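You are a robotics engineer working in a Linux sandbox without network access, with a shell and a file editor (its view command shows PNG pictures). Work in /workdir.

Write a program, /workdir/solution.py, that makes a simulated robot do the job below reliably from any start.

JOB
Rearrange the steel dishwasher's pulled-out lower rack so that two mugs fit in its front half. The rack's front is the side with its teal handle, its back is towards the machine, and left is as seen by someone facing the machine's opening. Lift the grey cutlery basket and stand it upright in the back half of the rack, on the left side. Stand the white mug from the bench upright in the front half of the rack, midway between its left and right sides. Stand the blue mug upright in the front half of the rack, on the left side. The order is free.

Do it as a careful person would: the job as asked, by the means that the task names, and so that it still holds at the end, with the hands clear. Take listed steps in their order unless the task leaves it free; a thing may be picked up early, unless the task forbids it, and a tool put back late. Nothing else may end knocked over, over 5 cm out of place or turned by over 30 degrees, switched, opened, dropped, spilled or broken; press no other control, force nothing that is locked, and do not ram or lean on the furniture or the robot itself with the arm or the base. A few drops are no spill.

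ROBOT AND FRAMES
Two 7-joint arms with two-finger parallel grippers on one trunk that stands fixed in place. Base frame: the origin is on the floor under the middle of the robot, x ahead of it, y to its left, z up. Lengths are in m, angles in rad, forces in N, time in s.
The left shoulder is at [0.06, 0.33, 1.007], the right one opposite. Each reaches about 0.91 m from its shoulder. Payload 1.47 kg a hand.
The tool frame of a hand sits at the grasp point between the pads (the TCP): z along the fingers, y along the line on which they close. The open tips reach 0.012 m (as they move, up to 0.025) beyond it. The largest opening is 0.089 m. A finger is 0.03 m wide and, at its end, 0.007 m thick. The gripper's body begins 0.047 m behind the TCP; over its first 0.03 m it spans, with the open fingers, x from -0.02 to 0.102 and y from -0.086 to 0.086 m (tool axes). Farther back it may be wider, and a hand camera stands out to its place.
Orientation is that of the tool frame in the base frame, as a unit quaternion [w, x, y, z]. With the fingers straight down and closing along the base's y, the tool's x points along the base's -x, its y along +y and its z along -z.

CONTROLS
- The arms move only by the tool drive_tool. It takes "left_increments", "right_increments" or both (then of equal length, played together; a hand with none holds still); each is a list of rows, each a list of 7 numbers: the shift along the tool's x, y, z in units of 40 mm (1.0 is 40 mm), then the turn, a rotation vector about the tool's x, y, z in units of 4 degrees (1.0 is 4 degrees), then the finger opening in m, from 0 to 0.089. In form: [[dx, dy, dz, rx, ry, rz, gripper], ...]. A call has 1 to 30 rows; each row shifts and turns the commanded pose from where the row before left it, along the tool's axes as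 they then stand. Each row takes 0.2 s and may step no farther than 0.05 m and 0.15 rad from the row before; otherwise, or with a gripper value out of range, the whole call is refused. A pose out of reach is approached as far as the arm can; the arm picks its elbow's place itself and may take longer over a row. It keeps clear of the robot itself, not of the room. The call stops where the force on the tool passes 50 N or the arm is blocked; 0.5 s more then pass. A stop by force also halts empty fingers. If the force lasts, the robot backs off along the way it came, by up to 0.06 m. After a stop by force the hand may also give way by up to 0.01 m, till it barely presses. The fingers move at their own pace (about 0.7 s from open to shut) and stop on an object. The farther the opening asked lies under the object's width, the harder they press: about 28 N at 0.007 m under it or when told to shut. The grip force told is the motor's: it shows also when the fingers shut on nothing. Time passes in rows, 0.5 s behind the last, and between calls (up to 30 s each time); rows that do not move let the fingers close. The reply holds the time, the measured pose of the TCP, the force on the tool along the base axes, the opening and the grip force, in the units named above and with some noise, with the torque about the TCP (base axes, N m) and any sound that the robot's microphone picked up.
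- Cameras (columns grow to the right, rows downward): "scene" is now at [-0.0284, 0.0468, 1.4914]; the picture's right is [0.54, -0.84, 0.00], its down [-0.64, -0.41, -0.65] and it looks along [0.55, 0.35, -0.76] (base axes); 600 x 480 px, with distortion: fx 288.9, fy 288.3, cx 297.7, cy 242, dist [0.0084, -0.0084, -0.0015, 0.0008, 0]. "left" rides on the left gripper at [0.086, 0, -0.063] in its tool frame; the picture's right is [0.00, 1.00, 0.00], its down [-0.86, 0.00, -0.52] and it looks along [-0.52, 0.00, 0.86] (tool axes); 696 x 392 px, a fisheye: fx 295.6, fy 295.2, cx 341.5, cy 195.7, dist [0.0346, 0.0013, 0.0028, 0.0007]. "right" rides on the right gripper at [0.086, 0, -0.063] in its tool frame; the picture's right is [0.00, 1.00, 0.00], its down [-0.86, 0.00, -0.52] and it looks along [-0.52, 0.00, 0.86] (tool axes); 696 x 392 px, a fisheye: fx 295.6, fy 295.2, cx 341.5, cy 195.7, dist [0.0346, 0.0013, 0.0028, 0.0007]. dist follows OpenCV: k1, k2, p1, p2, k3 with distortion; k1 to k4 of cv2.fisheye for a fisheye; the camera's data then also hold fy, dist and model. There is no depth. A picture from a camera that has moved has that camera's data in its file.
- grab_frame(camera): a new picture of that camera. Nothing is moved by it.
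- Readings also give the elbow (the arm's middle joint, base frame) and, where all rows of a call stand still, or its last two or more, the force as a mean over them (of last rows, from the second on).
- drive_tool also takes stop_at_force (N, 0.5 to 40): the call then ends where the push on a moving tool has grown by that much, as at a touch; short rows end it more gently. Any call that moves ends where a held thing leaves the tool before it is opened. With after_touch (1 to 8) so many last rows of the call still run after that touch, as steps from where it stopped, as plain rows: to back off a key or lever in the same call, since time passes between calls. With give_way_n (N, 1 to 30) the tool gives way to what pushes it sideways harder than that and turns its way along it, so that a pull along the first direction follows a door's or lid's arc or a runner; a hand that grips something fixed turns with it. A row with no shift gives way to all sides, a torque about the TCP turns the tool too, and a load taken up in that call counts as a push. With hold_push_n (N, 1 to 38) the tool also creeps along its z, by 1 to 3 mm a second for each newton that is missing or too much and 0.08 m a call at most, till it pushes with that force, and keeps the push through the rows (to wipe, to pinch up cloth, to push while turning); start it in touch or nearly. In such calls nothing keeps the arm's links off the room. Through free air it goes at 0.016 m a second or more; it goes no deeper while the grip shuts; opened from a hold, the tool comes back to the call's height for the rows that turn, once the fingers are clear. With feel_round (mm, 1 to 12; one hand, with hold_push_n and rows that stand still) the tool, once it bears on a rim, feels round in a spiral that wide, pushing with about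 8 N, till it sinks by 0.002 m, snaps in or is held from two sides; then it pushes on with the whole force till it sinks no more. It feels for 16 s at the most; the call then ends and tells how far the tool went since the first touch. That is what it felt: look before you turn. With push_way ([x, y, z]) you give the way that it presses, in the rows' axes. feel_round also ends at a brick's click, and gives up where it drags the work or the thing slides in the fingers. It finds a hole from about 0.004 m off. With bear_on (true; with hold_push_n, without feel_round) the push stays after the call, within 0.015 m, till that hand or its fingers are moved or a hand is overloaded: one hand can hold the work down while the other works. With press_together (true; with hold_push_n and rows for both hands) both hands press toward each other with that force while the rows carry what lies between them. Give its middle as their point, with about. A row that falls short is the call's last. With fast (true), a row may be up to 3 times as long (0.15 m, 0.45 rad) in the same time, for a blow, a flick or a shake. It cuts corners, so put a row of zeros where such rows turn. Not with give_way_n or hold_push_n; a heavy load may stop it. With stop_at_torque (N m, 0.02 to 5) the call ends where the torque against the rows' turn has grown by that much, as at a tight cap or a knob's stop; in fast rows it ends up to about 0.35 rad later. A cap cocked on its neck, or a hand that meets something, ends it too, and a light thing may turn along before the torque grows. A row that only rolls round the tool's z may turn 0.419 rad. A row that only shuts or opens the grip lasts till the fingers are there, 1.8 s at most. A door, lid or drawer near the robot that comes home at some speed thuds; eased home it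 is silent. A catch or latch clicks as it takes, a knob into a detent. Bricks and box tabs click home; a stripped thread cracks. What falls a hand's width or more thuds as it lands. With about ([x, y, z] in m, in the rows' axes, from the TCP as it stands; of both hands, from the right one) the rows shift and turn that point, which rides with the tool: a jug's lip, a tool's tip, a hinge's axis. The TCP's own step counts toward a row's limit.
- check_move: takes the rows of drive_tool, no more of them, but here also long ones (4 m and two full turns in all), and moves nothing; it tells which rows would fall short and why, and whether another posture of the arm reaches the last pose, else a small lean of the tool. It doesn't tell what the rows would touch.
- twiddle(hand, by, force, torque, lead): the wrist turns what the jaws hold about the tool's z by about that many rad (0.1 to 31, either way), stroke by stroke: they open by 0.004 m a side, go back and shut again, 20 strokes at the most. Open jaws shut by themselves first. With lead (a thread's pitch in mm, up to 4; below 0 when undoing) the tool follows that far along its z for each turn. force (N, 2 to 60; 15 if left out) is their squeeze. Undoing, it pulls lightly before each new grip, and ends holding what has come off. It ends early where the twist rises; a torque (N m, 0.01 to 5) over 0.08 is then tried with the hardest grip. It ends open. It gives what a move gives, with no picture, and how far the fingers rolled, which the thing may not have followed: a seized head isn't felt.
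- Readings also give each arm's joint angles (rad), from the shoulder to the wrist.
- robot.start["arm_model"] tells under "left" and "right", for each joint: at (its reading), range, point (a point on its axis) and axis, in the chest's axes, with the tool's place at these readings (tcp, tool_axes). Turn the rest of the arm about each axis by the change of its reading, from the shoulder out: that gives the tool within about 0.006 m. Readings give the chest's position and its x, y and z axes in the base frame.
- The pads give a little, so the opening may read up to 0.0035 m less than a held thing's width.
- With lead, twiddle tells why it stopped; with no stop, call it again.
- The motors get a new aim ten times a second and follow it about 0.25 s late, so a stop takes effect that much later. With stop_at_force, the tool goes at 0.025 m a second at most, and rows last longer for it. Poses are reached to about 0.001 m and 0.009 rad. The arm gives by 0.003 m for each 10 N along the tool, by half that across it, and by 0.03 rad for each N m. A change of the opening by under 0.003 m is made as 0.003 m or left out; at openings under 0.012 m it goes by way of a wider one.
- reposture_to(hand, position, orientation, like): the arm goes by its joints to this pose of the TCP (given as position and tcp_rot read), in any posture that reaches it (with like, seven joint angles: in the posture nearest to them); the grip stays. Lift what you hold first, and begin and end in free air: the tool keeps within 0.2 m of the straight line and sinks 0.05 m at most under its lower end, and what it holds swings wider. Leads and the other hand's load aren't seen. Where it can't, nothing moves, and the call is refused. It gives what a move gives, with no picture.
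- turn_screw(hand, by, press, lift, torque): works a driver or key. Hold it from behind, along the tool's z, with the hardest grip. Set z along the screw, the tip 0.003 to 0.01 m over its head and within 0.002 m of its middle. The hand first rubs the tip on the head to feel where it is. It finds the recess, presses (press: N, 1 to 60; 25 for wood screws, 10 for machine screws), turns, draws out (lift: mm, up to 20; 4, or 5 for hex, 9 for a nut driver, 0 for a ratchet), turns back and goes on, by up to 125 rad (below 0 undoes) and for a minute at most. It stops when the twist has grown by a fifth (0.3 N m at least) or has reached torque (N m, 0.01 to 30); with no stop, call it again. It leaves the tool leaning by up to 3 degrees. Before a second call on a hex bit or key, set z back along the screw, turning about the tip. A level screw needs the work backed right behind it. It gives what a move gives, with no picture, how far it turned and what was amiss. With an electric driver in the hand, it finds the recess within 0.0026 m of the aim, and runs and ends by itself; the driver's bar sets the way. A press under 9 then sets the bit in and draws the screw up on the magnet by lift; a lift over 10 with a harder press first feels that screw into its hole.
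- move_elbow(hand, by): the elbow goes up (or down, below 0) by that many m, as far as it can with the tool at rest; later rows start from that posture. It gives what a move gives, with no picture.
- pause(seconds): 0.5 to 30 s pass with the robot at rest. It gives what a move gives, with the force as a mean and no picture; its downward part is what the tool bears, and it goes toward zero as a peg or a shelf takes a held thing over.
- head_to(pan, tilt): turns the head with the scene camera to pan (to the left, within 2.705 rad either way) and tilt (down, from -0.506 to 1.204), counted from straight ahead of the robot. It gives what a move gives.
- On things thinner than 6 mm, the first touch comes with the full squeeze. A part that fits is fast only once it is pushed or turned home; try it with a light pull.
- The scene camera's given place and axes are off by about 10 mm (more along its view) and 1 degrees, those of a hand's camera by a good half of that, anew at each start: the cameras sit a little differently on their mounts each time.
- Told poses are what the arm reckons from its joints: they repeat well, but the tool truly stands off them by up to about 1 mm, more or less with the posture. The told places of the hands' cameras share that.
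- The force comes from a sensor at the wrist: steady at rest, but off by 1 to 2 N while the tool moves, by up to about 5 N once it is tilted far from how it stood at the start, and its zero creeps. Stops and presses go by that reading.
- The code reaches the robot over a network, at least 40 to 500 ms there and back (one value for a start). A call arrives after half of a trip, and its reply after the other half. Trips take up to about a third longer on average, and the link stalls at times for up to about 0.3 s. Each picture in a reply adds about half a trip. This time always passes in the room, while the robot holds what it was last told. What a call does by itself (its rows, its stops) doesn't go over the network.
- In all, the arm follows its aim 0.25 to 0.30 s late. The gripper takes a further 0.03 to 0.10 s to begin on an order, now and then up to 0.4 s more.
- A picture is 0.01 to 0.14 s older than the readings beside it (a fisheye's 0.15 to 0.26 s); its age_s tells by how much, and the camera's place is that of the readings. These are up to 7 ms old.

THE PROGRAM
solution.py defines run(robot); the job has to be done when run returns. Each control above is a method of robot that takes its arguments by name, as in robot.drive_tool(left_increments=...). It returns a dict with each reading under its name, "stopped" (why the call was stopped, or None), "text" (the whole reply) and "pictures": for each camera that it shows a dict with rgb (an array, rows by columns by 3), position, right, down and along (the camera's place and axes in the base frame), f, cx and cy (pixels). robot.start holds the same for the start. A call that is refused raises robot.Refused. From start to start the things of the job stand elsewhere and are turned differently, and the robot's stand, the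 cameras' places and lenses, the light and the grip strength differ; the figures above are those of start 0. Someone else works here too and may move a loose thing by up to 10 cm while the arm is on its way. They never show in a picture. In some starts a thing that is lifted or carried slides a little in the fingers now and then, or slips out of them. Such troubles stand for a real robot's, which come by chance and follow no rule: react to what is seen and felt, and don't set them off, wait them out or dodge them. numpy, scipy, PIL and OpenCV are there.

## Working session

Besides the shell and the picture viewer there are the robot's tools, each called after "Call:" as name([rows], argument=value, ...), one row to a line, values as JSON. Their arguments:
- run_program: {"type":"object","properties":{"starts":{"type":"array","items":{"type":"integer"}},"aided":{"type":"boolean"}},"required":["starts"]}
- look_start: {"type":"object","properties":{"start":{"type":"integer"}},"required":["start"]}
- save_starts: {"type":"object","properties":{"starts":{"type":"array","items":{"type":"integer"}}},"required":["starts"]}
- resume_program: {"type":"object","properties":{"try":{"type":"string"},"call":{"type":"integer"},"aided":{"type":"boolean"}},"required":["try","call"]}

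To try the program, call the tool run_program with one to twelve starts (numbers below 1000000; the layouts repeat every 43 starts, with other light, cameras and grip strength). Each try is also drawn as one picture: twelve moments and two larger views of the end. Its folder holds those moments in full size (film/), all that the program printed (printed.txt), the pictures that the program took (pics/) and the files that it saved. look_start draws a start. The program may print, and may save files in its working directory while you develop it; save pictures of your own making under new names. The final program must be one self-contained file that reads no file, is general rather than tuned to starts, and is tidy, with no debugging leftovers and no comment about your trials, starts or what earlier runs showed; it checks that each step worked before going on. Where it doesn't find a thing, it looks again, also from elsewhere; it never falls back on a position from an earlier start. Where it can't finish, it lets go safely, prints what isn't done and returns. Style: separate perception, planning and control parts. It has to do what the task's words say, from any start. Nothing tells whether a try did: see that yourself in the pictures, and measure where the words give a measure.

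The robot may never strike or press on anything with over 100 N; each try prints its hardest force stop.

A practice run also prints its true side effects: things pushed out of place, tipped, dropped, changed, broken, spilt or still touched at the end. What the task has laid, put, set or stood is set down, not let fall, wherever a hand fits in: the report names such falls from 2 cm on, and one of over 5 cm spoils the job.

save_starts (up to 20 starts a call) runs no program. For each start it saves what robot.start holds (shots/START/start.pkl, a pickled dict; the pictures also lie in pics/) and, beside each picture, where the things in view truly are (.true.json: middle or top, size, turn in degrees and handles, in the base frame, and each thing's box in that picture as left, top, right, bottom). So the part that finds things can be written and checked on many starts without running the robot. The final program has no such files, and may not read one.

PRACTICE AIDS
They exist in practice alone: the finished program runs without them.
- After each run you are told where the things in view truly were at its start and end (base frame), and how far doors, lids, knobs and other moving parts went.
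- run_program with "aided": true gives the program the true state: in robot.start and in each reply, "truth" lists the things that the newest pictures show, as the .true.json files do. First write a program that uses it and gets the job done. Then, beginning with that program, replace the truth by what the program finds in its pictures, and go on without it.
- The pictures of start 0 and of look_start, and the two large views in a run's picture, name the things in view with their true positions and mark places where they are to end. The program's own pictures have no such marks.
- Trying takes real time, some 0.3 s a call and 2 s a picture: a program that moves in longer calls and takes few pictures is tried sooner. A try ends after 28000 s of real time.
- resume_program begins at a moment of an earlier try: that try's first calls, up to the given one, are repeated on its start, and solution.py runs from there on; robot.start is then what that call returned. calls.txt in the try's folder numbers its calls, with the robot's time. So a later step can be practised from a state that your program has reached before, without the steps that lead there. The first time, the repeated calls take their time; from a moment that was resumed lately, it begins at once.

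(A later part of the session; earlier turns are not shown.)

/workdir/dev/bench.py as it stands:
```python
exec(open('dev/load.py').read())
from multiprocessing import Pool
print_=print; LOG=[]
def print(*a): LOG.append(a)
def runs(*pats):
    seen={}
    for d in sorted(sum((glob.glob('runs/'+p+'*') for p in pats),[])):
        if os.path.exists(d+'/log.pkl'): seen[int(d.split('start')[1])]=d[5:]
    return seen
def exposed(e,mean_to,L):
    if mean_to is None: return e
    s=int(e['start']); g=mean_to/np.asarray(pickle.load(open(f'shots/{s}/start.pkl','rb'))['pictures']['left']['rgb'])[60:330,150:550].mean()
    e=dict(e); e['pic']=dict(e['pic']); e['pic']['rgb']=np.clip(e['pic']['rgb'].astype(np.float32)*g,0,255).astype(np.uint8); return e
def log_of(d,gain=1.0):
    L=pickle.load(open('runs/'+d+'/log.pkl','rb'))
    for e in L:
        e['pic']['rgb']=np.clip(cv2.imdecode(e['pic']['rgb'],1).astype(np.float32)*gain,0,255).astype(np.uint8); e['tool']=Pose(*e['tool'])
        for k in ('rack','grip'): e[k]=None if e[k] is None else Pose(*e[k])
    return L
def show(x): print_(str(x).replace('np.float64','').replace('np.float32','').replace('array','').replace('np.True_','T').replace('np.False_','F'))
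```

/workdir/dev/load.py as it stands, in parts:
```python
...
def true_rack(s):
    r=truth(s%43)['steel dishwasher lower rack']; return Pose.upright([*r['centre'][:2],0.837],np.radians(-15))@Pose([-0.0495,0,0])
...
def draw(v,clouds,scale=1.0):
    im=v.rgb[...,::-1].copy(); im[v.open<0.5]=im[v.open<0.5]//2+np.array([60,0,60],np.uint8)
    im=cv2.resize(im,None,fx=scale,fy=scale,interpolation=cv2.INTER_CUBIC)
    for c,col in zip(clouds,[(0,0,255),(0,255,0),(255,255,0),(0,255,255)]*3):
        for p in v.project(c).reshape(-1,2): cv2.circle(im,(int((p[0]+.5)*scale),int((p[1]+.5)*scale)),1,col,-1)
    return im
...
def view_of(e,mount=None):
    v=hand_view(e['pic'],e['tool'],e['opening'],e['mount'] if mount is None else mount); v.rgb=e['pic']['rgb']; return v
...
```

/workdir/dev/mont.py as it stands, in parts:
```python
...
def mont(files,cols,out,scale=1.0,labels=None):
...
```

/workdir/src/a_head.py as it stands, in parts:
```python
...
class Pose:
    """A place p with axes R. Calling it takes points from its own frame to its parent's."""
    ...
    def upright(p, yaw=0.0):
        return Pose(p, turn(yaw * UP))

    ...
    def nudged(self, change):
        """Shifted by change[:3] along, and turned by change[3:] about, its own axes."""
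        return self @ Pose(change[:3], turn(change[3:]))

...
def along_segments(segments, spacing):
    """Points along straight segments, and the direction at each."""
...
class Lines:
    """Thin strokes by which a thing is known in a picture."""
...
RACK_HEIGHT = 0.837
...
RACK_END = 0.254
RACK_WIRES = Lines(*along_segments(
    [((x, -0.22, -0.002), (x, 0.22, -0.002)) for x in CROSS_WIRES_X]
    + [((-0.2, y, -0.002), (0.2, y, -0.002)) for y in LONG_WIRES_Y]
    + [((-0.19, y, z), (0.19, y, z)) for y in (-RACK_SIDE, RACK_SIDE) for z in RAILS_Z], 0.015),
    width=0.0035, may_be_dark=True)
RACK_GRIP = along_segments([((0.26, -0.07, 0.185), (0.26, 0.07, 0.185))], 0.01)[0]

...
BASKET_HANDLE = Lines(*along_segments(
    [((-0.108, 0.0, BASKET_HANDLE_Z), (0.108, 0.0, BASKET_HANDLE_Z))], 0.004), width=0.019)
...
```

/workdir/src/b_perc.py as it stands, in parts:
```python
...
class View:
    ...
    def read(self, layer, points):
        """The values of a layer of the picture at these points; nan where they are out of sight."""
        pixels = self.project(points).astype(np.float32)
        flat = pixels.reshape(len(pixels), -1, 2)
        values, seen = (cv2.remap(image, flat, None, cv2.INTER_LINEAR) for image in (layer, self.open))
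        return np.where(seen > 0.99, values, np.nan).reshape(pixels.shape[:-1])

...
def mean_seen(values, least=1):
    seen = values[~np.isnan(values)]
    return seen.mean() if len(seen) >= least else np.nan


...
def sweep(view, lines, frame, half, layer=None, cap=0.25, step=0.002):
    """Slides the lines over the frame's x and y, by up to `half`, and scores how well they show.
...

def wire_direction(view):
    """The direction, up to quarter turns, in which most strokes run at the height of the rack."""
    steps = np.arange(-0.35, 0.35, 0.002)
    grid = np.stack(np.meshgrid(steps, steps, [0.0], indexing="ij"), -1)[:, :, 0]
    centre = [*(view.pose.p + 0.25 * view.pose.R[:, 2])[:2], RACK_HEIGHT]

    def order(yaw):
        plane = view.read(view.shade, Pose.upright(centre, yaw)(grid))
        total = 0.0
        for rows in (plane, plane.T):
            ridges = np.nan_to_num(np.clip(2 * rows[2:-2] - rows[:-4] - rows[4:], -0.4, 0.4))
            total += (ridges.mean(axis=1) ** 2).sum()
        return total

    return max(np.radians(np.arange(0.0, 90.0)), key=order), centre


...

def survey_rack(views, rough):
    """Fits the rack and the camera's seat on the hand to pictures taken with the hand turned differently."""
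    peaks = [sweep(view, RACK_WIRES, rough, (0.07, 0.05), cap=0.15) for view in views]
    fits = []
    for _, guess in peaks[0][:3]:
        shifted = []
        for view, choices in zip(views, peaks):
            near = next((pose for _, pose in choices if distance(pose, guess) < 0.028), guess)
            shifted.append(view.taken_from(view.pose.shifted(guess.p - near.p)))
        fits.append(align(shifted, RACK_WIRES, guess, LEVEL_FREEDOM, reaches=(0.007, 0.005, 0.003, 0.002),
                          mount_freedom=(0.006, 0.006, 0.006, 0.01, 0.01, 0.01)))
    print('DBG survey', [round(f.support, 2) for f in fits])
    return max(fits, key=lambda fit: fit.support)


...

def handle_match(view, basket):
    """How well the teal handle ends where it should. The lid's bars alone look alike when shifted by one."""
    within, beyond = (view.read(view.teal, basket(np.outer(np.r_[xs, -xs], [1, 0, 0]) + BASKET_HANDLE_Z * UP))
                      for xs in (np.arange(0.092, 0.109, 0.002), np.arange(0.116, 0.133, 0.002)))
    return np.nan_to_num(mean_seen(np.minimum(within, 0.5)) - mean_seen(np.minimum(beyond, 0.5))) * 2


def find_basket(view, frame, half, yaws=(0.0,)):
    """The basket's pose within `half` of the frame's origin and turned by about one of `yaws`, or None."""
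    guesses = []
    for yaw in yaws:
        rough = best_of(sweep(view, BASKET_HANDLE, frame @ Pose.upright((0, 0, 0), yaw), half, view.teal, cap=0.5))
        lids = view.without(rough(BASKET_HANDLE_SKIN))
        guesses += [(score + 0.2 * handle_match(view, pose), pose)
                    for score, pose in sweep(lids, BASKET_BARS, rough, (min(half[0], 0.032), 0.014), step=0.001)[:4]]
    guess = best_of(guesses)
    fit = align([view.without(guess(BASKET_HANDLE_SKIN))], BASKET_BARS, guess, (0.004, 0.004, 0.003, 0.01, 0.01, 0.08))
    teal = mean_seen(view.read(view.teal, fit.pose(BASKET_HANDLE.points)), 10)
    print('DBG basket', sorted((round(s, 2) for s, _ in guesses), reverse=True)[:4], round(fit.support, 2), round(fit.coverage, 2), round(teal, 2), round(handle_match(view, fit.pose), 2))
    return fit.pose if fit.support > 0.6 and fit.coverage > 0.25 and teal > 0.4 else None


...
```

Call:
run_program(starts=[31,67,30,18,53,88,66,114], aided=true)

```text
start 31: the program ran to its end; ended at 25 s after 13 calls; force stops 0; side effects: none; picture: runs/025_start31/film.png
truly, at the start (base frame, m): cutlery basket middle [0.264, 0.804, 0.946], turned 75.0 degrees; lower rack back left spot top [0.023, 0.678, 0.837], turned 75.0 degrees; mug middle [0.279, 0.274, 0.757], turned -74.0 degrees; mug middle [0.304, 0.145, 0.757], turned -174.0 degrees; lower rack front left spot top [0.217, 0.627, 0.837], turned 75.0 degrees; left basket lid middle [0.251, 0.757, 0.965], turned to -0.0 degrees (shut 0.0, open 86.0); right basket lid middle [0.276, 0.851, 0.965], turned to -0.0 degrees (shut 0.0, open 86.0); steel dishwasher lower rack middle [0.207, 0.79, 0.88], slid to 0.525 (shut 0.0, open 0.525); steel dishwasher upper rack middle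 [-0.305, 0.876, 1.185], slid to 0.0 (shut 0.0, open 0.44); front cup shelf middle [-0.176, 1.06, 1.246], turned to -0.0 degrees (shut 0.0, open 95.0); spoon middle [0.563, 0.066, 0.719], turned -178.0 degrees; spoon middle [0.557, 0.126, 0.719], turned 177.0 degrees; fork middle [0.557, 0.011, 0.721], turned 178.0 degrees; dinner plate middle [0.362, -0.132, 0.735], turned 130.0 degrees; dinner plate middle [0.361, -0.133, 0.729], turned 110.0 degrees; fork middle [0.563, -0.039, 0.721], turned -177.0 degrees
truly, at the end (base frame, m): cutlery basket middle [0.264, 0.804, 0.946], turned 75.0 degrees; lower rack back left spot top [0.023, 0.678, 0.837], turned 75.0 degrees; mug middle [0.279, 0.274, 0.757], turned -74.0 degrees; mug middle [0.304, 0.145, 0.757], turned -174.0 degrees; lower rack front left spot top [0.217, 0.627, 0.837], turned 75.0 degrees; left basket lid middle [0.251, 0.757, 0.965], turned to -0.0 degrees (shut 0.0, open 86.0); right basket lid middle [0.276, 0.851, 0.965], turned to -0.0 degrees (shut 0.0, open 86.0); steel dishwasher cover release key middle [0.447, 0.635, 0.812], slid to -0.0 (shut 0.0, open 0.002); steel dishwasher tablet cover middle [0.477, 0.747, 0.814], slid to 0.066 (shut 0.0, open 0.066); steel dishwasher lower rack middle [0.207, 0.79, 0.88], slid to 0.525 (shut 0.0, open 0.525)
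truly, parts that move: left basket lid turns from 0 (shut) to 86 (open) degrees: -0 at the start, -0 to -0 on the way, -0 at the end; right basket lid turns from 0 (shut) to 86 (open) degrees: -0 at the start, -0 to -0 on the way, -0 at the end; steel dishwasher lower rack slides from 0 (shut) to 525 (open) mm: 525 at the start, 525 to 525 on the way, 525 at the end; steel dishwasher upper rack slides from 0 (shut) to 440 (open) mm: 0 at the start, 0 to 0 on the way, 0 at the end; front cup shelf turns from 0 (shut) to 95 (open) degrees: -0 at the start, -0 to -0 on the way, -0 at the end; steel dishwasher cover release key slides from 0 (shut) to 2 (open) mm: -0 at the start, -0 to -0 on the way, -0 at the end; steel dishwasher tablet cover slides from 0 (shut) to 66 (open) mm: 66 at the start, 66 to 66 on the way, 66 at the end

start 67: the program ran to its end; ended at 19 s after 12 calls; force stops 0; side effects: none; picture: runs/025_start67/film.png
truly, at the start (base frame, m): cutlery basket middle [0.414, 0.854, 0.946], turned 75.0 degrees; lower rack back left spot top [0.174, 0.728, 0.837], turned 75.0 degrees; mug middle [0.456, 0.454, 0.757], turned -8.0 degrees; lower rack front middle spot top [0.407, 0.827, 0.837], turned 75.0 degrees; mug middle [0.49, 0.141, 0.757], turned -29.0 degrees; lower rack front left spot top [0.367, 0.677, 0.837], turned 75.0 degrees; left basket lid middle [0.401, 0.807, 0.965], turned to -0.0 degrees (shut 0.0, open 86.0); steel dishwasher lower rack middle [0.358, 0.84, 0.88], slid to 0.525 (shut 0.0, open 0.525); right basket lid middle [0.426, 0.901, 0.965], turned to -0.0 degrees (shut 0.0, open 86.0); steel dishwasher upper rack middle [-0.155, 0.926, 1.185], slid to 0.0 (shut 0.0, open 0.44); steel dishwasher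 door middle [0.384, 0.833, 0.764], turned to 90.0 degrees (shut 0.0, open 90.0); steel dishwasher salt cap middle [-0.067, 0.777, 0.778], turned 90.0 degrees
truly, at the end (base frame, m): cutlery basket middle [0.414, 0.854, 0.946], turned 75.0 degrees; mug middle [0.456, 0.454, 0.757], turned -8.0 degrees; lower rack front middle spot top [0.407, 0.827, 0.837], turned 75.0 degrees; mug middle [0.49, 0.141, 0.757], turned -29.0 degrees; lower rack front left spot top [0.367, 0.677, 0.837], turned 75.0 degrees; left basket lid middle [0.401, 0.807, 0.965], turned to -0.0 degrees (shut 0.0, open 86.0); right basket lid middle [0.426, 0.901, 0.965], turned to -0.0 degrees (shut 0.0, open 86.0); steel dishwasher lower rack middle [0.358, 0.84, 0.88], slid to 0.525 (shut 0.0, open 0.525); steel dishwasher cover release key middle [0.598, 0.685, 0.812], slid to -0.0 (shut 0.0, open 0.002)
truly, parts that move: left basket lid turns from 0 (shut) to 86 (open) degrees: -0 at the start, -0 to -0 on the way, -0 at the end; steel dishwasher lower rack slides from 0 (shut) to 525 (open) mm: 525 at the start, 525 to 525 on the way, 525 at the end; right basket lid turns from 0 (shut) to 86 (open) degrees: -0 at the start, -0 to -0 on the way, -0 at the end; steel dishwasher upper rack slides from 0 (shut) to 440 (open) mm: 0 at the start, 0 to 0 on the way, 0 at the end; steel dishwasher door turns from 0 (shut) to 90 (open) degrees: 90 at the start, 90 to 90 on the way, 90 at the end; steel dishwasher cover release key slides from 0 (shut) to 2 (open) mm: -0 at the start, -0 to -0 on the way, -0 at the end

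start 30: the program ran to its end; ended at 30 s after 15 calls; force stops 0; side effects: none; picture: runs/025_start30/film.png
truly, at the start (base frame, m): cutlery basket middle [0.464, 0.754, 0.946], turned 75.0 degrees; lower rack back left spot top [0.224, 0.628, 0.837], turned 75.0 degrees; mug middle [0.471, 0.239, 0.757], turned -43.0 degrees; lower rack front middle spot top [0.457, 0.727, 0.837], turned 75.0 degrees; mug middle [0.522, 0.04, 0.757], turned -35.0 degrees; lower rack front left spot top [0.417, 0.577, 0.837], turned 75.0 degrees; left basket lid middle [0.451, 0.707, 0.965], turned to -0.0 degrees (shut 0.0, open 86.0); steel dishwasher lower rack middle [0.408, 0.74, 0.88], slid to 0.525 (shut 0.0, open 0.525); steel dishwasher upper rack middle [-0.105, 0.826, 1.185], slid to 0.0 (shut 0.0, open 0.44); right basket lid middle [0.476, 0.801, 0.965], turned to -0.0 degrees (shut 0.0, open 86.0); steel dishwasher salt cap middle [-0.017, 0.677, 0.778], turned 90.0 degrees; steel dishwasher door middle [0.434, 0.733, 0.764], turned to 90.0 degrees (shut 0.0, open 90.0); steel dishwasher filter middle [0.017, 0.844, 0.736], turned 90.0 degrees; used tumbler middle [0.615, 0.19, 0.756], turned 90.0 degrees
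truly, at the end (base frame, m): cutlery basket middle [0.464, 0.754, 0.946], turned 75.0 degrees; lower rack back left spot top [0.224, 0.628, 0.837], turned 75.0 degrees; mug middle [0.471, 0.239, 0.757], turned -43.0 degrees; lower rack front middle spot top [0.457, 0.727, 0.837], turned 75.0 degrees; mug middle [0.522, 0.04, 0.757], turned -35.0 degrees; lower rack front left spot top [0.417, 0.577, 0.837], turned 75.0 degrees; left basket lid middle [0.451, 0.707, 0.965], turned to -0.0 degrees (shut 0.0, open 86.0); right basket lid middle [0.476, 0.801, 0.965], turned to -0.0 degrees (shut 0.0, open 86.0); steel dishwasher lower rack middle [0.408, 0.74, 0.88], slid to 0.525 (shut 0.0, open 0.525); steel dishwasher cover release key middle [0.648, 0.585, 0.812], slid to -0.0 (shut 0.0, open 0.002); steel dishwasher door middle [0.434, 0.733, 0.764], turned to 90.0 degrees (shut 0.0, open 90.0)
truly, parts that move: left basket lid turns from 0 (shut) to 86 (open) degrees: -0 at the start, -0 to -0 on the way, -0 at the end; steel dishwasher lower rack slides from 0 (shut) to 525 (open) mm: 525 at the start, 525 to 525 on the way, 525 at the end; steel dishwasher upper rack slides from 0 (shut) to 440 (open) mm: 0 at the start, 0 to 0 on the way, 0 at the end; right basket lid turns from 0 (shut) to 86 (open) degrees: -0 at the start, -0 to -0 on the way, -0 at the end; steel dishwasher door turns from 0 (shut) to 90 (open) degrees: 90 at the start, 90 to 90 on the way, 90 at the end; steel dishwasher cover release key slides from 0 (shut) to 2 (open) mm: -0 at the start, -0 to -0 on the way, -0 at the end; steel dishwasher tablet cover slides from 0 (shut) to 66 (open) mm: 66 at the start, 66 to 66 on the way, 66 at the end

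start 18: the program ran to its end; ended at 27 s after 14 calls; force stops 0; side effects: none; picture: runs/025_start18/film.png
truly, at the start (base frame, m): cutlery basket middle [0.414, 0.754, 0.946], turned 75.0 degrees; lower rack back left spot top [0.173, 0.628, 0.837], turned 75.0 degrees; mug middle [0.422, 0.345, 0.757], turned -45.0 degrees; lower rack front middle spot top [0.406, 0.727, 0.837], turned 75.0 degrees; mug middle [0.421, 0.151, 0.757], turned -171.0 degrees; lower rack front left spot top [0.367, 0.577, 0.837], turned 75.0 degrees; left basket lid middle [0.401, 0.707, 0.965], turned to -0.0 degrees (shut 0.0, open 86.0); steel dishwasher lower rack middle [0.357, 0.74, 0.88], slid to 0.525 (shut 0.0, open 0.525); right basket lid middle [0.426, 0.801, 0.965], turned to -0.0 degrees (shut 0.0, open 86.0); used tumbler middle [0.565, 0.182, 0.756], turned 90.0 degrees
truly, at the end (base frame, m): cutlery basket middle [0.414, 0.754, 0.946], turned 75.0 degrees; lower rack back left spot top [0.173, 0.628, 0.837], turned 75.0 degrees; mug middle [0.422, 0.345, 0.757], turned -45.0 degrees; lower rack front middle spot top [0.406, 0.727, 0.837], turned 75.0 degrees; mug middle [0.421, 0.151, 0.757], turned -171.0 degrees; lower rack front left spot top [0.367, 0.577, 0.837], turned 75.0 degrees; left basket lid middle [0.401, 0.707, 0.965], turned to -0.0 degrees (shut 0.0, open 86.0); right basket lid middle [0.426, 0.801, 0.965], turned to -0.0 degrees (shut 0.0, open 86.0); steel dishwasher lower rack middle [0.357, 0.74, 0.88], slid to 0.525 (shut 0.0, open 0.525); steel dishwasher cover release key middle [0.597, 0.585, 0.812], slid to -0.0 (shut 0.0, open 0.002); steel dishwasher tablet cover middle [0.627, 0.697, 0.814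], slid to 0.066 (shut 0.0, open 0.066); steel dishwasher door middle [0.384, 0.733, 0.764], turned to 90.0 degrees (shut 0.0, open 90.0)
truly, parts that move: left basket lid turns from 0 (shut) to 86 (open) degrees: -0 at the start, -0 to -0 on the way, -0 at the end; steel dishwasher lower rack slides from 0 (shut) to 525 (open) mm: 525 at the start, 525 to 525 on the way, 525 at the end; right basket lid turns from 0 (shut) to 86 (open) degrees: -0 at the start, -0 to -0 on the way, -0 at the end; steel dishwasher cover release key slides from 0 (shut) to 2 (open) mm: -0 at the start, -0 to -0 on the way, -0 at the end; steel dishwasher tablet cover slides from 0 (shut) to 66 (open) mm: 66 at the start, 66 to 66 on the way, 66 at the end; steel dishwasher door turns from 0 (shut) to 90 (open) degrees: 90 at the start, 90 to 90 on the way, 90 at the end

start 53: the program ran to its end; ended at 24 s after 14 calls; force stops 0; side effects: none; picture: runs/025_start53/film.png
truly, at the start (base frame, m): cutlery basket middle [0.464, 0.804, 0.946], turned 75.0 degrees; lower rack back left spot top [0.224, 0.678, 0.837], turned 75.0 degrees; mug middle [0.467, 0.302, 0.757], turned 122.0 degrees; lower rack front middle spot top [0.457, 0.777, 0.837], turned 75.0 degrees; mug middle [0.522, 0.123, 0.757], turned 7.0 degrees; lower rack front left spot top [0.417, 0.627, 0.837], turned 75.0 degrees; left basket lid middle [0.451, 0.757, 0.965], turned to -0.0 degrees (shut 0.0, open 86.0); steel dishwasher lower rack middle [0.408, 0.79, 0.88], slid to 0.525 (shut 0.0, open 0.525); right basket lid middle [0.476, 0.851, 0.965], turned to -0.0 degrees (shut 0.0, open 86.0); steel dishwasher salt cap middle [-0.017, 0.727, 0.778], turned 90.0 degrees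; steel dishwasher door middle [0.434, 0.783, 0.764], turned to 90.0 degrees (shut 0.0, open 90.0); steel dishwasher filter middle [0.017, 0.894, 0.736], turned 90.0 degrees
truly, at the end (base frame, m): cutlery basket middle [0.464, 0.804, 0.946], turned 75.0 degrees; lower rack back left spot top [0.224, 0.678, 0.837], turned 75.0 degrees; mug middle [0.467, 0.302, 0.757], turned 122.0 degrees; lower rack front middle spot top [0.457, 0.777, 0.837], turned 75.0 degrees; mug middle [0.522, 0.123, 0.757], turned 7.0 degrees; lower rack front left spot top [0.417, 0.627, 0.837], turned 75.0 degrees; left basket lid middle [0.451, 0.757, 0.965], turned to -0.0 degrees (shut 0.0, open 86.0); right basket lid middle [0.476, 0.851, 0.965], turned to -0.0 degrees (shut 0.0, open 86.0); steel dishwasher lower rack middle [0.408, 0.79, 0.88], slid to 0.525 (shut 0.0, open 0.525); steel dishwasher cover release key middle [0.648, 0.635, 0.812], slid to -0.0 (shut 0.0, open 0.002)
truly, parts that move: left basket lid turns from 0 (shut) to 86 (open) degrees: -0 at the start, -0 to -0 on the way, -0 at the end; steel dishwasher lower rack slides from 0 (shut) to 525 (open) mm: 525 at the start, 525 to 525 on the way, 525 at the end; right basket lid turns from 0 (shut) to 86 (open) degrees: -0 at the start, -0 to -0 on the way, -0 at the end; steel dishwasher door turns from 0 (shut) to 90 (open) degrees: 90 at the start, 90 to 90 on the way, 90 at the end; steel dishwasher cover release key slides from 0 (shut) to 2 (open) mm: -0 at the start, -0 to -0 on the way, -0 at the end

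start 88: the program ran to its end; ended at 19 s after 11 calls; force stops 0; side effects: none; picture: runs/025_start88/film.png
truly, at the start (base frame, m): cutlery basket middle [0.414, 0.754, 0.946], turned 75.0 degrees; lower rack back left spot top [0.174, 0.628, 0.837], turned 75.0 degrees; mug middle [0.431, 0.233, 0.757], turned -147.0 degrees; lower rack front middle spot top [0.407, 0.727, 0.837], turned 75.0 degrees; mug middle [0.48, -0.021, 0.757], turned 90.0 degrees; lower rack front left spot top [0.367, 0.577, 0.837], turned 75.0 degrees; left basket lid middle [0.401, 0.707, 0.965], turned to -0.0 degrees (shut 0.0, open 86.0); steel dishwasher cover release key middle [0.598, 0.585, 0.812], slid to -0.0 (shut 0.0, open 0.002); steel dishwasher lower rack middle [0.358, 0.74, 0.88], slid to 0.525 (shut 0.0, open 0.525); right basket lid middle [0.426, 0.801, 0.965], turned to -0.0 degrees (shut 0.0, open 86.0); steel dishwasher tablet cover middle [0.628, 0.697, 0.814], slid to 0.066 (shut 0.0, open 0.066); steel dishwasher door middle [0.384, 0.733, 0.764], turned to 90.0 degrees (shut 0.0, open 90.0)
truly, at the end (base frame, m): cutlery basket middle [0.414, 0.754, 0.946], turned 75.0 degrees; lower rack back left spot top [0.174, 0.628, 0.837], turned 75.0 degrees; mug middle [0.431, 0.233, 0.757], turned -147.0 degrees; lower rack front middle spot top [0.407, 0.727, 0.837], turned 75.0 degrees; mug middle [0.48, -0.021, 0.757], turned 90.0 degrees; lower rack front left spot top [0.367, 0.577, 0.837], turned 75.0 degrees; left basket lid middle [0.401, 0.707, 0.965], turned to -0.0 degrees (shut 0.0, open 86.0); right basket lid middle [0.426, 0.801, 0.965], turned to -0.0 degrees (shut 0.0, open 86.0); steel dishwasher lower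 rack middle [0.358, 0.74, 0.88], slid to 0.525 (shut 0.0, open 0.525); steel dishwasher cover release key middle [0.598, 0.585, 0.812], slid to -0.0 (shut 0.0, open 0.002); steel dishwasher tablet cover middle [0.628, 0.697, 0.814], slid to 0.066 (shut 0.0, open 0.066); steel dishwasher door middle [0.384, 0.733, 0.764], turned to 90.0 degrees (shut 0.0, open 90.0)
truly, parts that move: left basket lid turns from 0 (shut) to 86 (open) degrees: -0 at the start, -0 to -0 on the way, -0 at the end; steel dishwasher cover release key slides from 0 (shut) to 2 (open) mm: -0 at the start, -0 to -0 on the way, -0 at the end; steel dishwasher lower rack slides from 0 (shut) to 525 (open) mm: 525 at the start, 525 to 525 on the way, 525 at the end; right basket lid turns from 0 (shut) to 86 (open) degrees: -0 at the start, -0 to -0 on the way, -0 at the end; steel dishwasher tablet cover slides from 0 (shut) to 66 (open) mm: 66 at the start, 66 to 66 on the way, 66 at the end; steel dishwasher door turns from 0 (shut) to 90 (open) degrees: 90 at the start, 90 to 90 on the way, 90 at the end

start 66: the program ran to its end; ended at 27 s after 14 calls; force stops 0; side effects: none; picture: runs/025_start66/film.png
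truly, at the start (base frame, m): cutlery basket middle [0.414, 0.754, 0.946], turned 75.0 degrees; lower rack back left spot top [0.174, 0.628, 0.837], turned 75.0 degrees; mug middle [0.424, 0.268, 0.757], turned -6.0 degrees; lower rack front middle spot top [0.407, 0.727, 0.837], turned 75.0 degrees; mug middle [0.457, 0.092, 0.757], turned 19.0 degrees; lower rack front left spot top [0.367, 0.577, 0.837], turned 75.0 degrees; left basket lid middle [0.401, 0.707, 0.965], turned to -0.0 degrees (shut 0.0, open 86.0); right basket lid middle [0.426, 0.801, 0.965], turned to -0.0 degrees (shut 0.0, open 86.0); steel dishwasher lower rack middle [0.358, 0.74, 0.88], slid to 0.525 (shut 0.0, open 0.525); steel dishwasher upper rack middle [-0.155, 0.826, 1.185], slid to 0.0 (shut 0.0, open 0.44); steel dishwasher door middle [0.384, 0.733, 0.764], turned to 90.0 degrees (shut 0.0, open 90.0)
truly, at the end (base frame, m): cutlery basket middle [0.414, 0.754, 0.946], turned 75.0 degrees; lower rack back left spot top [0.174, 0.628, 0.837], turned 75.0 degrees; mug middle [0.424, 0.268, 0.757], turned -6.0 degrees; lower rack front middle spot top [0.407, 0.727, 0.837], turned 75.0 degrees; mug middle [0.457, 0.092, 0.757], turned 19.0 degrees; lower rack front left spot top [0.367, 0.577, 0.837], turned 75.0 degrees; left basket lid middle [0.401, 0.707, 0.965], turned to -0.0 degrees (shut 0.0, open 86.0); right basket lid middle [0.426, 0.801, 0.965], turned to -0.0 degrees (shut 0.0, open 86.0); steel dishwasher lower rack middle [0.358, 0.74, 0.88], slid to 0.525 (shut 0.0, open 0.525); steel dishwasher cover release key middle [0.598, 0.585, 0.812], slid to -0.0 (shut 0.0, open 0.002); steel dishwasher tablet cover middle [0.628, 0.697, 0.814], slid to 0.066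 (shut 0.0, open 0.066); steel dishwasher door middle [0.384, 0.733, 0.764], turned to 90.0 degrees (shut 0.0, open 90.0)
truly, parts that move: left basket lid turns from 0 (shut) to 86 (open) degrees: -0 at the start, -0 to -0 on the way, -0 at the end; right basket lid turns from 0 (shut) to 86 (open) degrees: -0 at the start, -0 to -0 on the way, -0 at the end; steel dishwasher lower rack slides from 0 (shut) to 525 (open) mm: 525 at the start, 525 to 525 on the way, 525 at the end; steel dishwasher upper rack slides from 0 (shut) to 440 (open) mm: 0 at the start, 0 to 0 on the way, 0 at the end; steel dishwasher door turns from 0 (shut) to 90 (open) degrees: 90 at the start, 90 to 90 on the way, 90 at the end; steel dishwasher cover release key slides from 0 (shut) to 2 (open) mm: -0 at the start, -0 to -0 on the way, -0 at the end; steel dishwasher tablet cover slides from 0 (shut) to 66 (open) mm: 66 at the start, 66 to 66 on the way, 66 at the end

start 114: the program ran to its end; ended at 21 s after 12 calls; force stops 0; side effects: none; picture: runs/025_start114/film.png
truly, at the start (base frame, m): cutlery basket middle [0.414, 0.754, 0.946], turned 75.0 degrees; lower rack back left spot top [0.173, 0.628, 0.837], turned 75.0 degrees; mug middle [0.437, 0.217, 0.757], turned -73.0 degrees; mug middle [0.48, 0.034, 0.757], turned 90.0 degrees; lower rack front left spot top [0.367, 0.577, 0.837], turned 75.0 degrees; left basket lid middle [0.401, 0.707, 0.965], turned to -0.0 degrees (shut 0.0, open 86.0); right basket lid middle [0.426, 0.801, 0.965], turned to -0.0 degrees (shut 0.0, open 86.0); steel dishwasher lower rack middle [0.357, 0.74, 0.88], slid to 0.525 (shut 0.0, open 0.525); steel dishwasher cover release key middle [0.597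, 0.585, 0.812], slid to -0.0 (shut 0.0, open 0.002); steel dishwasher door middle [0.384, 0.733, 0.764], turned to 90.0 degrees (shut 0.0, open 90.0); used tumbler middle [0.565, 0.231, 0.756], turned 90.0 degrees; steel dishwasher tablet cover middle [0.627, 0.697, 0.814], slid to 0.066 (shut 0.0, open 0.066); dinner plate middle [0.512, -0.207, 0.735], turned 130.0 degrees
truly, at the end (base frame, m): cutlery basket middle [0.414, 0.754, 0.946], turned 75.0 degrees; lower rack back left spot top [0.173, 0.628, 0.837], turned 75.0 degrees; mug middle [0.437, 0.217, 0.757], turned -73.0 degrees; lower rack front middle spot top [0.406, 0.727, 0.837], turned 75.0 degrees; mug middle [0.48, 0.034, 0.757], turned 90.0 degrees; lower rack front left spot top [0.367, 0.577, 0.837], turned 75.0 degrees; left basket lid middle [0.401, 0.707, 0.965], turned to -0.0 degrees (shut 0.0, open 86.0); right basket lid middle [0.426, 0.801, 0.965], turned to -0.0 degrees (shut 0.0, open 86.0); steel dishwasher lower rack middle [0.357, 0.74, 0.88], slid to 0.525 (shut 0.0, open 0.525); steel dishwasher cover release key middle [0.597, 0.585, 0.812], slid to -0.0 (shut 0.0, open 0.002); steel dishwasher tablet cover middle [0.627, 0.697, 0.814], slid to 0.066 (shut 0.0, open 0.066); steel dishwasher door middle [0.384, 0.733, 0.764], turned to 90.0 degrees (shut 0.0, open 90.0)
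truly, parts that move: left basket lid turns from 0 (shut) to 86 (open) degrees: -0 at the start, -0 to -0 on the way, -0 at the end; right basket lid turns from 0 (shut) to 86 (open) degrees: -0 at the start, -0 to -0 on the way, -0 at the end; steel dishwasher lower rack slides from 0 (shut) to 525 (open) mm: 525 at the start, 525 to 525 on the way, 525 at the end; steel dishwasher cover release key slides from 0 (shut) to 2 (open) mm: -0 at the start, -0 to -0 on the way, -0 at the end; steel dishwasher door turns from 0 (shut) to 90 (open) degrees: 90 at the start, 90 to 90 on the way, 90 at the end; steel dishwasher tablet cover slides from 0 (shut) to 66 (open) mm: 66 at the start, 66 to 66 on the way, 66 at the end
```

```bash
cd /workdir && cat > dev/t8.py <<'E'
exec(open('dev/bench.py').read())
ims=[]
for s,d in runs('025').items():
    for e in log_of(d): v=view_of(e); ims.append(draw(v,[true_rack(s)(RACK_GRIP)]))
mont(ims,4,'v/a.png',0.62)
E
python3 dev/t8.py
```

```text
(no output)
```

View /workdir/v/a.png

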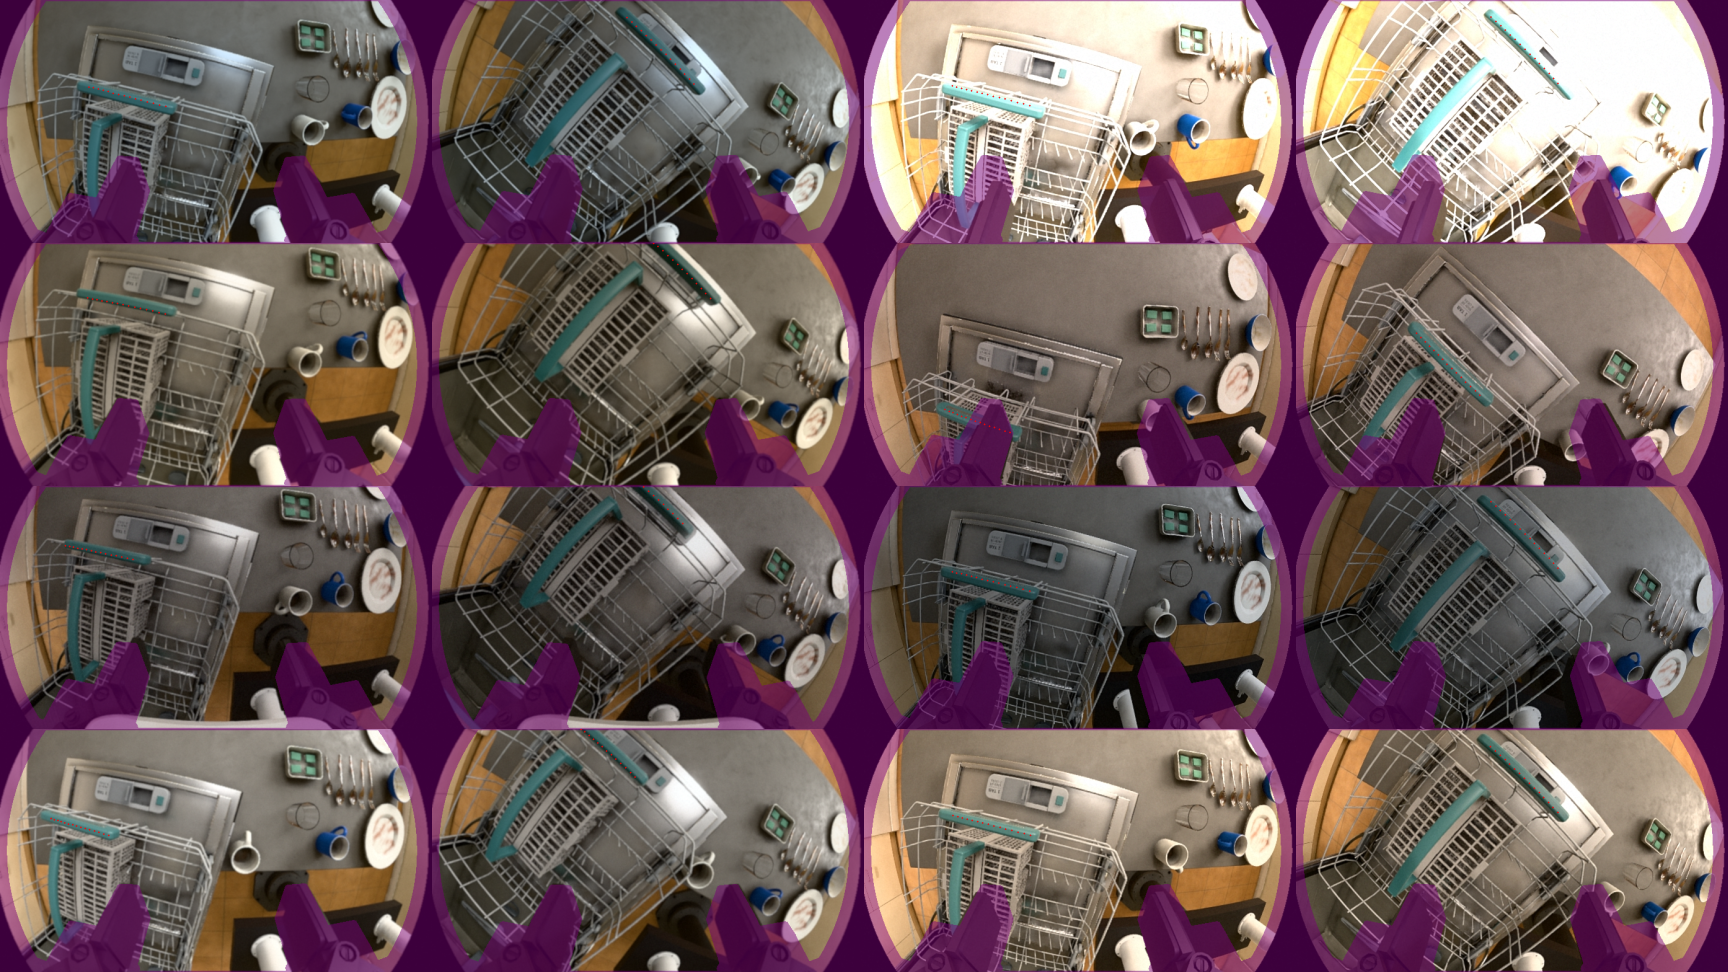

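```bash
cd /workdir && python3 - <<'E'
p='src/a_head.py'; s=open(p).read()
s=s.replace("RACK_GRIP = along_segments([((0.26, -0.07, 0.185), (0.26, 0.07, 0.185))], 0.01)[0]",
"RACK_HANDLE = Lines(*along_segments([((0.26, -0.076, 0.185), (0.26, 0.076, 0.185))], 0.008), width=0.022)")
open(p,'w').write(s)
p='src/b_perc.py'; s=open(p).read()
old=s[s.index('def wire_direction'):s.index('def survey_rack')]
new='''def plane_grid(half, step):
    steps = np.arange(-half, half, step)
    return np.stack(np.meshgrid(steps, steps, [0.0], indexing="ij"), -1)[:, :, 0]


def wire_direction(view, centre):
    """The direction, up to quarter turns, in which most strokes run round this point."""
    def order(yaw):
        plane = view.read(view.shade, Pose.upright(centre, yaw)(plane_grid(0.25, 0.002)))
        total = 0.0
        for rows in (plane, plane.T):
            ridges = np.nan_to_num(np.clip(2 * rows[2:-2] - rows[:-4] - rows[4:], -0.4, 0.4))
            total += (ridges.mean(axis=1) ** 2).sum()
        return total

    return max(np.radians(np.arange(0.0, 90.0)), key=order)


def handle_match(view, handle, pose):
    """How well a teal handle ends where it should; up to 1."""
    ends, outward = pose(handle.points[[0, -1]]), np.outer([-1, 1], pose.R @ handle.along[0])
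    within, beyond = (view.read(view.teal, ends + offsets[:, None, None] * outward)
                      for offsets in (np.linspace(-0.016, 0.0, 9), np.linspace(0.008, 0.024, 9)))
    return 2 * np.nan_to_num(mean_seen(np.minimum(within, 0.5)) - mean_seen(np.minimum(beyond, 0.5)))


def spot_rack(view):
    """The rack's rough pose from a picture that shows its teal handle and a part of its floor, or None."""
    grid = plane_grid(0.3, 0.005) + [*view.pose.p[:2], RACK_HEIGHT + RACK_HANDLE.points[0, 2]]
    teal = grid[view.read(view.teal, grid) > 0.5]
    if len(teal) < 30:
        return None
    centre = [*np.median(teal, axis=0)[:2], RACK_HEIGHT]
    yaw, choices = wire_direction(view, centre), []
    for quarter in range(4):
        frame = Pose.upright(centre, yaw + quarter * np.pi / 2) @ Pose([-RACK_END, 0.0, 0.0])
        for bar, guess in sweep(view, RACK_HANDLE, frame, (0.25, 0.25), view.teal, cap=0.8, step=0.003)[:4]:
            wires, pose = sweep(view, RACK_WIRES, guess, (0.024, 0.024), cap=0.15)[0]
            ends = max(handle_match(view, RACK_HANDLE, guess.nudged([0, y, 0, 0, 0, 0])) for y in (-0.012, 0.0, 0.012))
            choices.append((max(wires, 0.0) * bar * (0.5 + max(ends, 0.0)), pose, bar, wires, ends))
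    choices.sort(key=lambda choice: -choice[0])
    print('DBG spot', [(round(c[0], 2), round(c[2], 2), round(c[3], 2), round(c[4], 2), c[1].p[:2].round(3), round(np.degrees(c[1].yaw))) for c in choices[:6]])
    return choices[0][1] if choices[0][0] > 0.1 else None


'''
s=s.replace(old,new)
old=s[s.index('def handle_match(view, basket)'):s.index('def find_basket')]
s=s.replace(old,'')
s=s.replace("handle_match(view, pose), pose)","handle_match(view, BASKET_HANDLE, pose), pose)").replace("handle_match(view, fit.pose)","handle_match(view, BASKET_HANDLE, fit.pose)")
open(p,'w').write(s)
E
cat > dev/t7.py <<'E'
exec(open('dev/bench.py').read())
def f(a):
    s,d,g,idx=a; L=log_of(d,g); t=true_rack(s); out=[]
    for i in idx:
        n=len(LOG); r=spot_rack(view_of(L[i],np.zeros(6)))
        if len(LOG)==n: out.append('no teal'); continue
        C=LOG[-1][1]; ok=[np.linalg.norm(c[4]-t.p[:2])<0.045 and abs(c[5]+15)<5 for c in C]
        good=[c for c,k in zip(C,ok) if k]; bad=[c for c,k in zip(C,ok) if not k]
        out.append((good[0][:4]+(round(1000*np.linalg.norm(good[0][4]-t.p[:2])),good[0][5]) if good else None, bad[0][:4] if bad else None))
    return s,g,out
J=[(s,d,g,(0,1)) for s,d in runs('025').items() for g in ((1,) if s%2 else (1,1.9))]
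J+=[(s,d,1,(2,)) for s,d in runs('018','020').items()]
for r in Pool(2).map(f,J): show(r)
E
time python3 dev/t7.py
```

```text
(114, 1, [(((0.25), (1.0), (0.24), (0.56), 6, -15), ((0.06), (1.0), (0.05), (0.52))), (((0.32), (1.0), (0.31), (0.54), 10, -15), ((0.08), (1.0), (0.08), (0.54)))])
(114, 1.9, [(((0.25), (1.0), (0.24), (0.55), 7, -15), ((0.05), (1.0), (0.05), (0.5))), (((0.35), (1.0), (0.31), (0.61), 8, -15), ((0.08), (1.0), (0.07), (0.7)))])
(18, 1, [(((0.23), (1.0), (0.23), (0.5), 13, -15), ((0.05), (0.6), (0.06), (1.0))), (((0.26), (1.0), (0.24), (0.58), 7, -15), ((0.06), (1.0), (0.06), (0.44)))])
(18, 1.9, [(None, ((0.03), (0.49), (0.1), (0.04))), (((0.13), (0.98), (0.12), (0.65), 9, -15), ((0.03), (1.0), (0.03), (0.66)))])
(30, 1, [(((0.45), (1.0), (0.37), (0.7), 9, -15), ((0.07), (1.0), (0.05), (0.7))), (((0.27), (0.55), (0.37), (0.79), 10, -15), ((0.11), (0.55), (0.23), (0.4)))])
(30, 1.9, [(((0.45), (1.0), (0.39), (0.67), 9, -15), ((0.06), (1.0), (0.05), (0.68))), (((0.28), (0.57), (0.38), (0.79), 10, -15), ((0.12), (0.57), (0.23), (0.4)))])
(31, 1, [(((0.06), (0.45), (0.12), (0.59), 15, -15), ((0.01), (0.16), (0.05), (1.0))), (((0.24), (1.0), (0.2), (0.7), 4, -15), ((0.08), (1.0), (0.07), (0.7)))])
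(53, 1, [(((0.27), (1.0), (0.2), (0.83), 7, -15), ((0.08), (1.0), (0.09), (0.39))), (((0.16), (0.49), (0.22), (1.0), 7, -15), ((0.08), (1.0), (0.09), (0.47)))])
(66, 1, [(((0.29), (1.0), (0.28), (0.55), 4, -15), ((0.06), (0.73), (0.07), (0.82))), (((0.46), (1.0), (0.37), (0.74), 6, -15), ((0.08), (1.0), (0.08), (0.43)))])
(66, 1.9, [(((0.32), (1.0), (0.28), (0.64), 4, -15), ((0.06), (0.7), (0.06), (0.97))), (((0.45), (1.0), (0.38), (0.69), 6, -15), ((0.07), (1.0), (0.07), (0.5)))])
(67, 1, [(((0.17), (1.0), (0.17), (0.5), 7, -15), ((0.05), (1.0), (0.05), (0.49))), (((0.18), (0.62), (0.24), (0.73), 25, -16), ((0.08), (0.6), (0.2), (0.14)))])
(88, 1, [(((0.25), (1.0), (0.22), (0.63), 7, -15), ((0.06), (0.75), (0.06), (1.0))), (((0.22), (0.97), (0.19), (0.67), 12, -15), ((0.08), (0.98), (0.07), (0.66)))])
(88, 1.9, [(((0.3), (1.0), (0.22), (0.85), 6, -15), ((0.05), (0.75), (0.05), (1.0))), (((0.23), (0.97), (0.2), (0.68), 8, -15), ((0.06), (0.98), (0.05), (0.68)))])
(17, 1, [(None, ((0.09), (1.0), (0.1), (0.38)))])
(24, 1, [(None, ((0.09), (1.0), (0.09), (0.48)))])
(30, 1, [(None, ((0.09), (0.98), (0.1), (0.44)))])
(31, 1, [(None, ((0.08), (0.96), (0.08), (0.5)))])
(7, 1, [(None, ((0.09), (1.0), (0.1), (0.47)))])
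(8, 1, [(None, ((0.09), (1.0), (0.09), (0.49)))])
(10, 1, [(None, ((0.07), (1.0), (0.08), (0.3)))])
(11, 1, [(None, ((0.1), (0.98), (0.1), (0.5)))])
(14, 1, [(None, ((0.08), (0.96), (0.08), (0.5)))])
(15, 1, [(None, ((0.07), (1.0), (0.08), (0.29)))])
(16, 1, [(None, ((0.08), (1.0), (0.08), (0.42)))])
(18, 1, [(None, ((0.09), (0.99), (0.09), (0.51)))])
(19, 1, [(None, ((0.09), (0.98), (0.1), (0.51)))])
(4, 1, [(None, ((0.04), (0.41), (0.1), (0.47)))])
real	0m33.971s
user	1m3.671s
sys	0m0.628s
```

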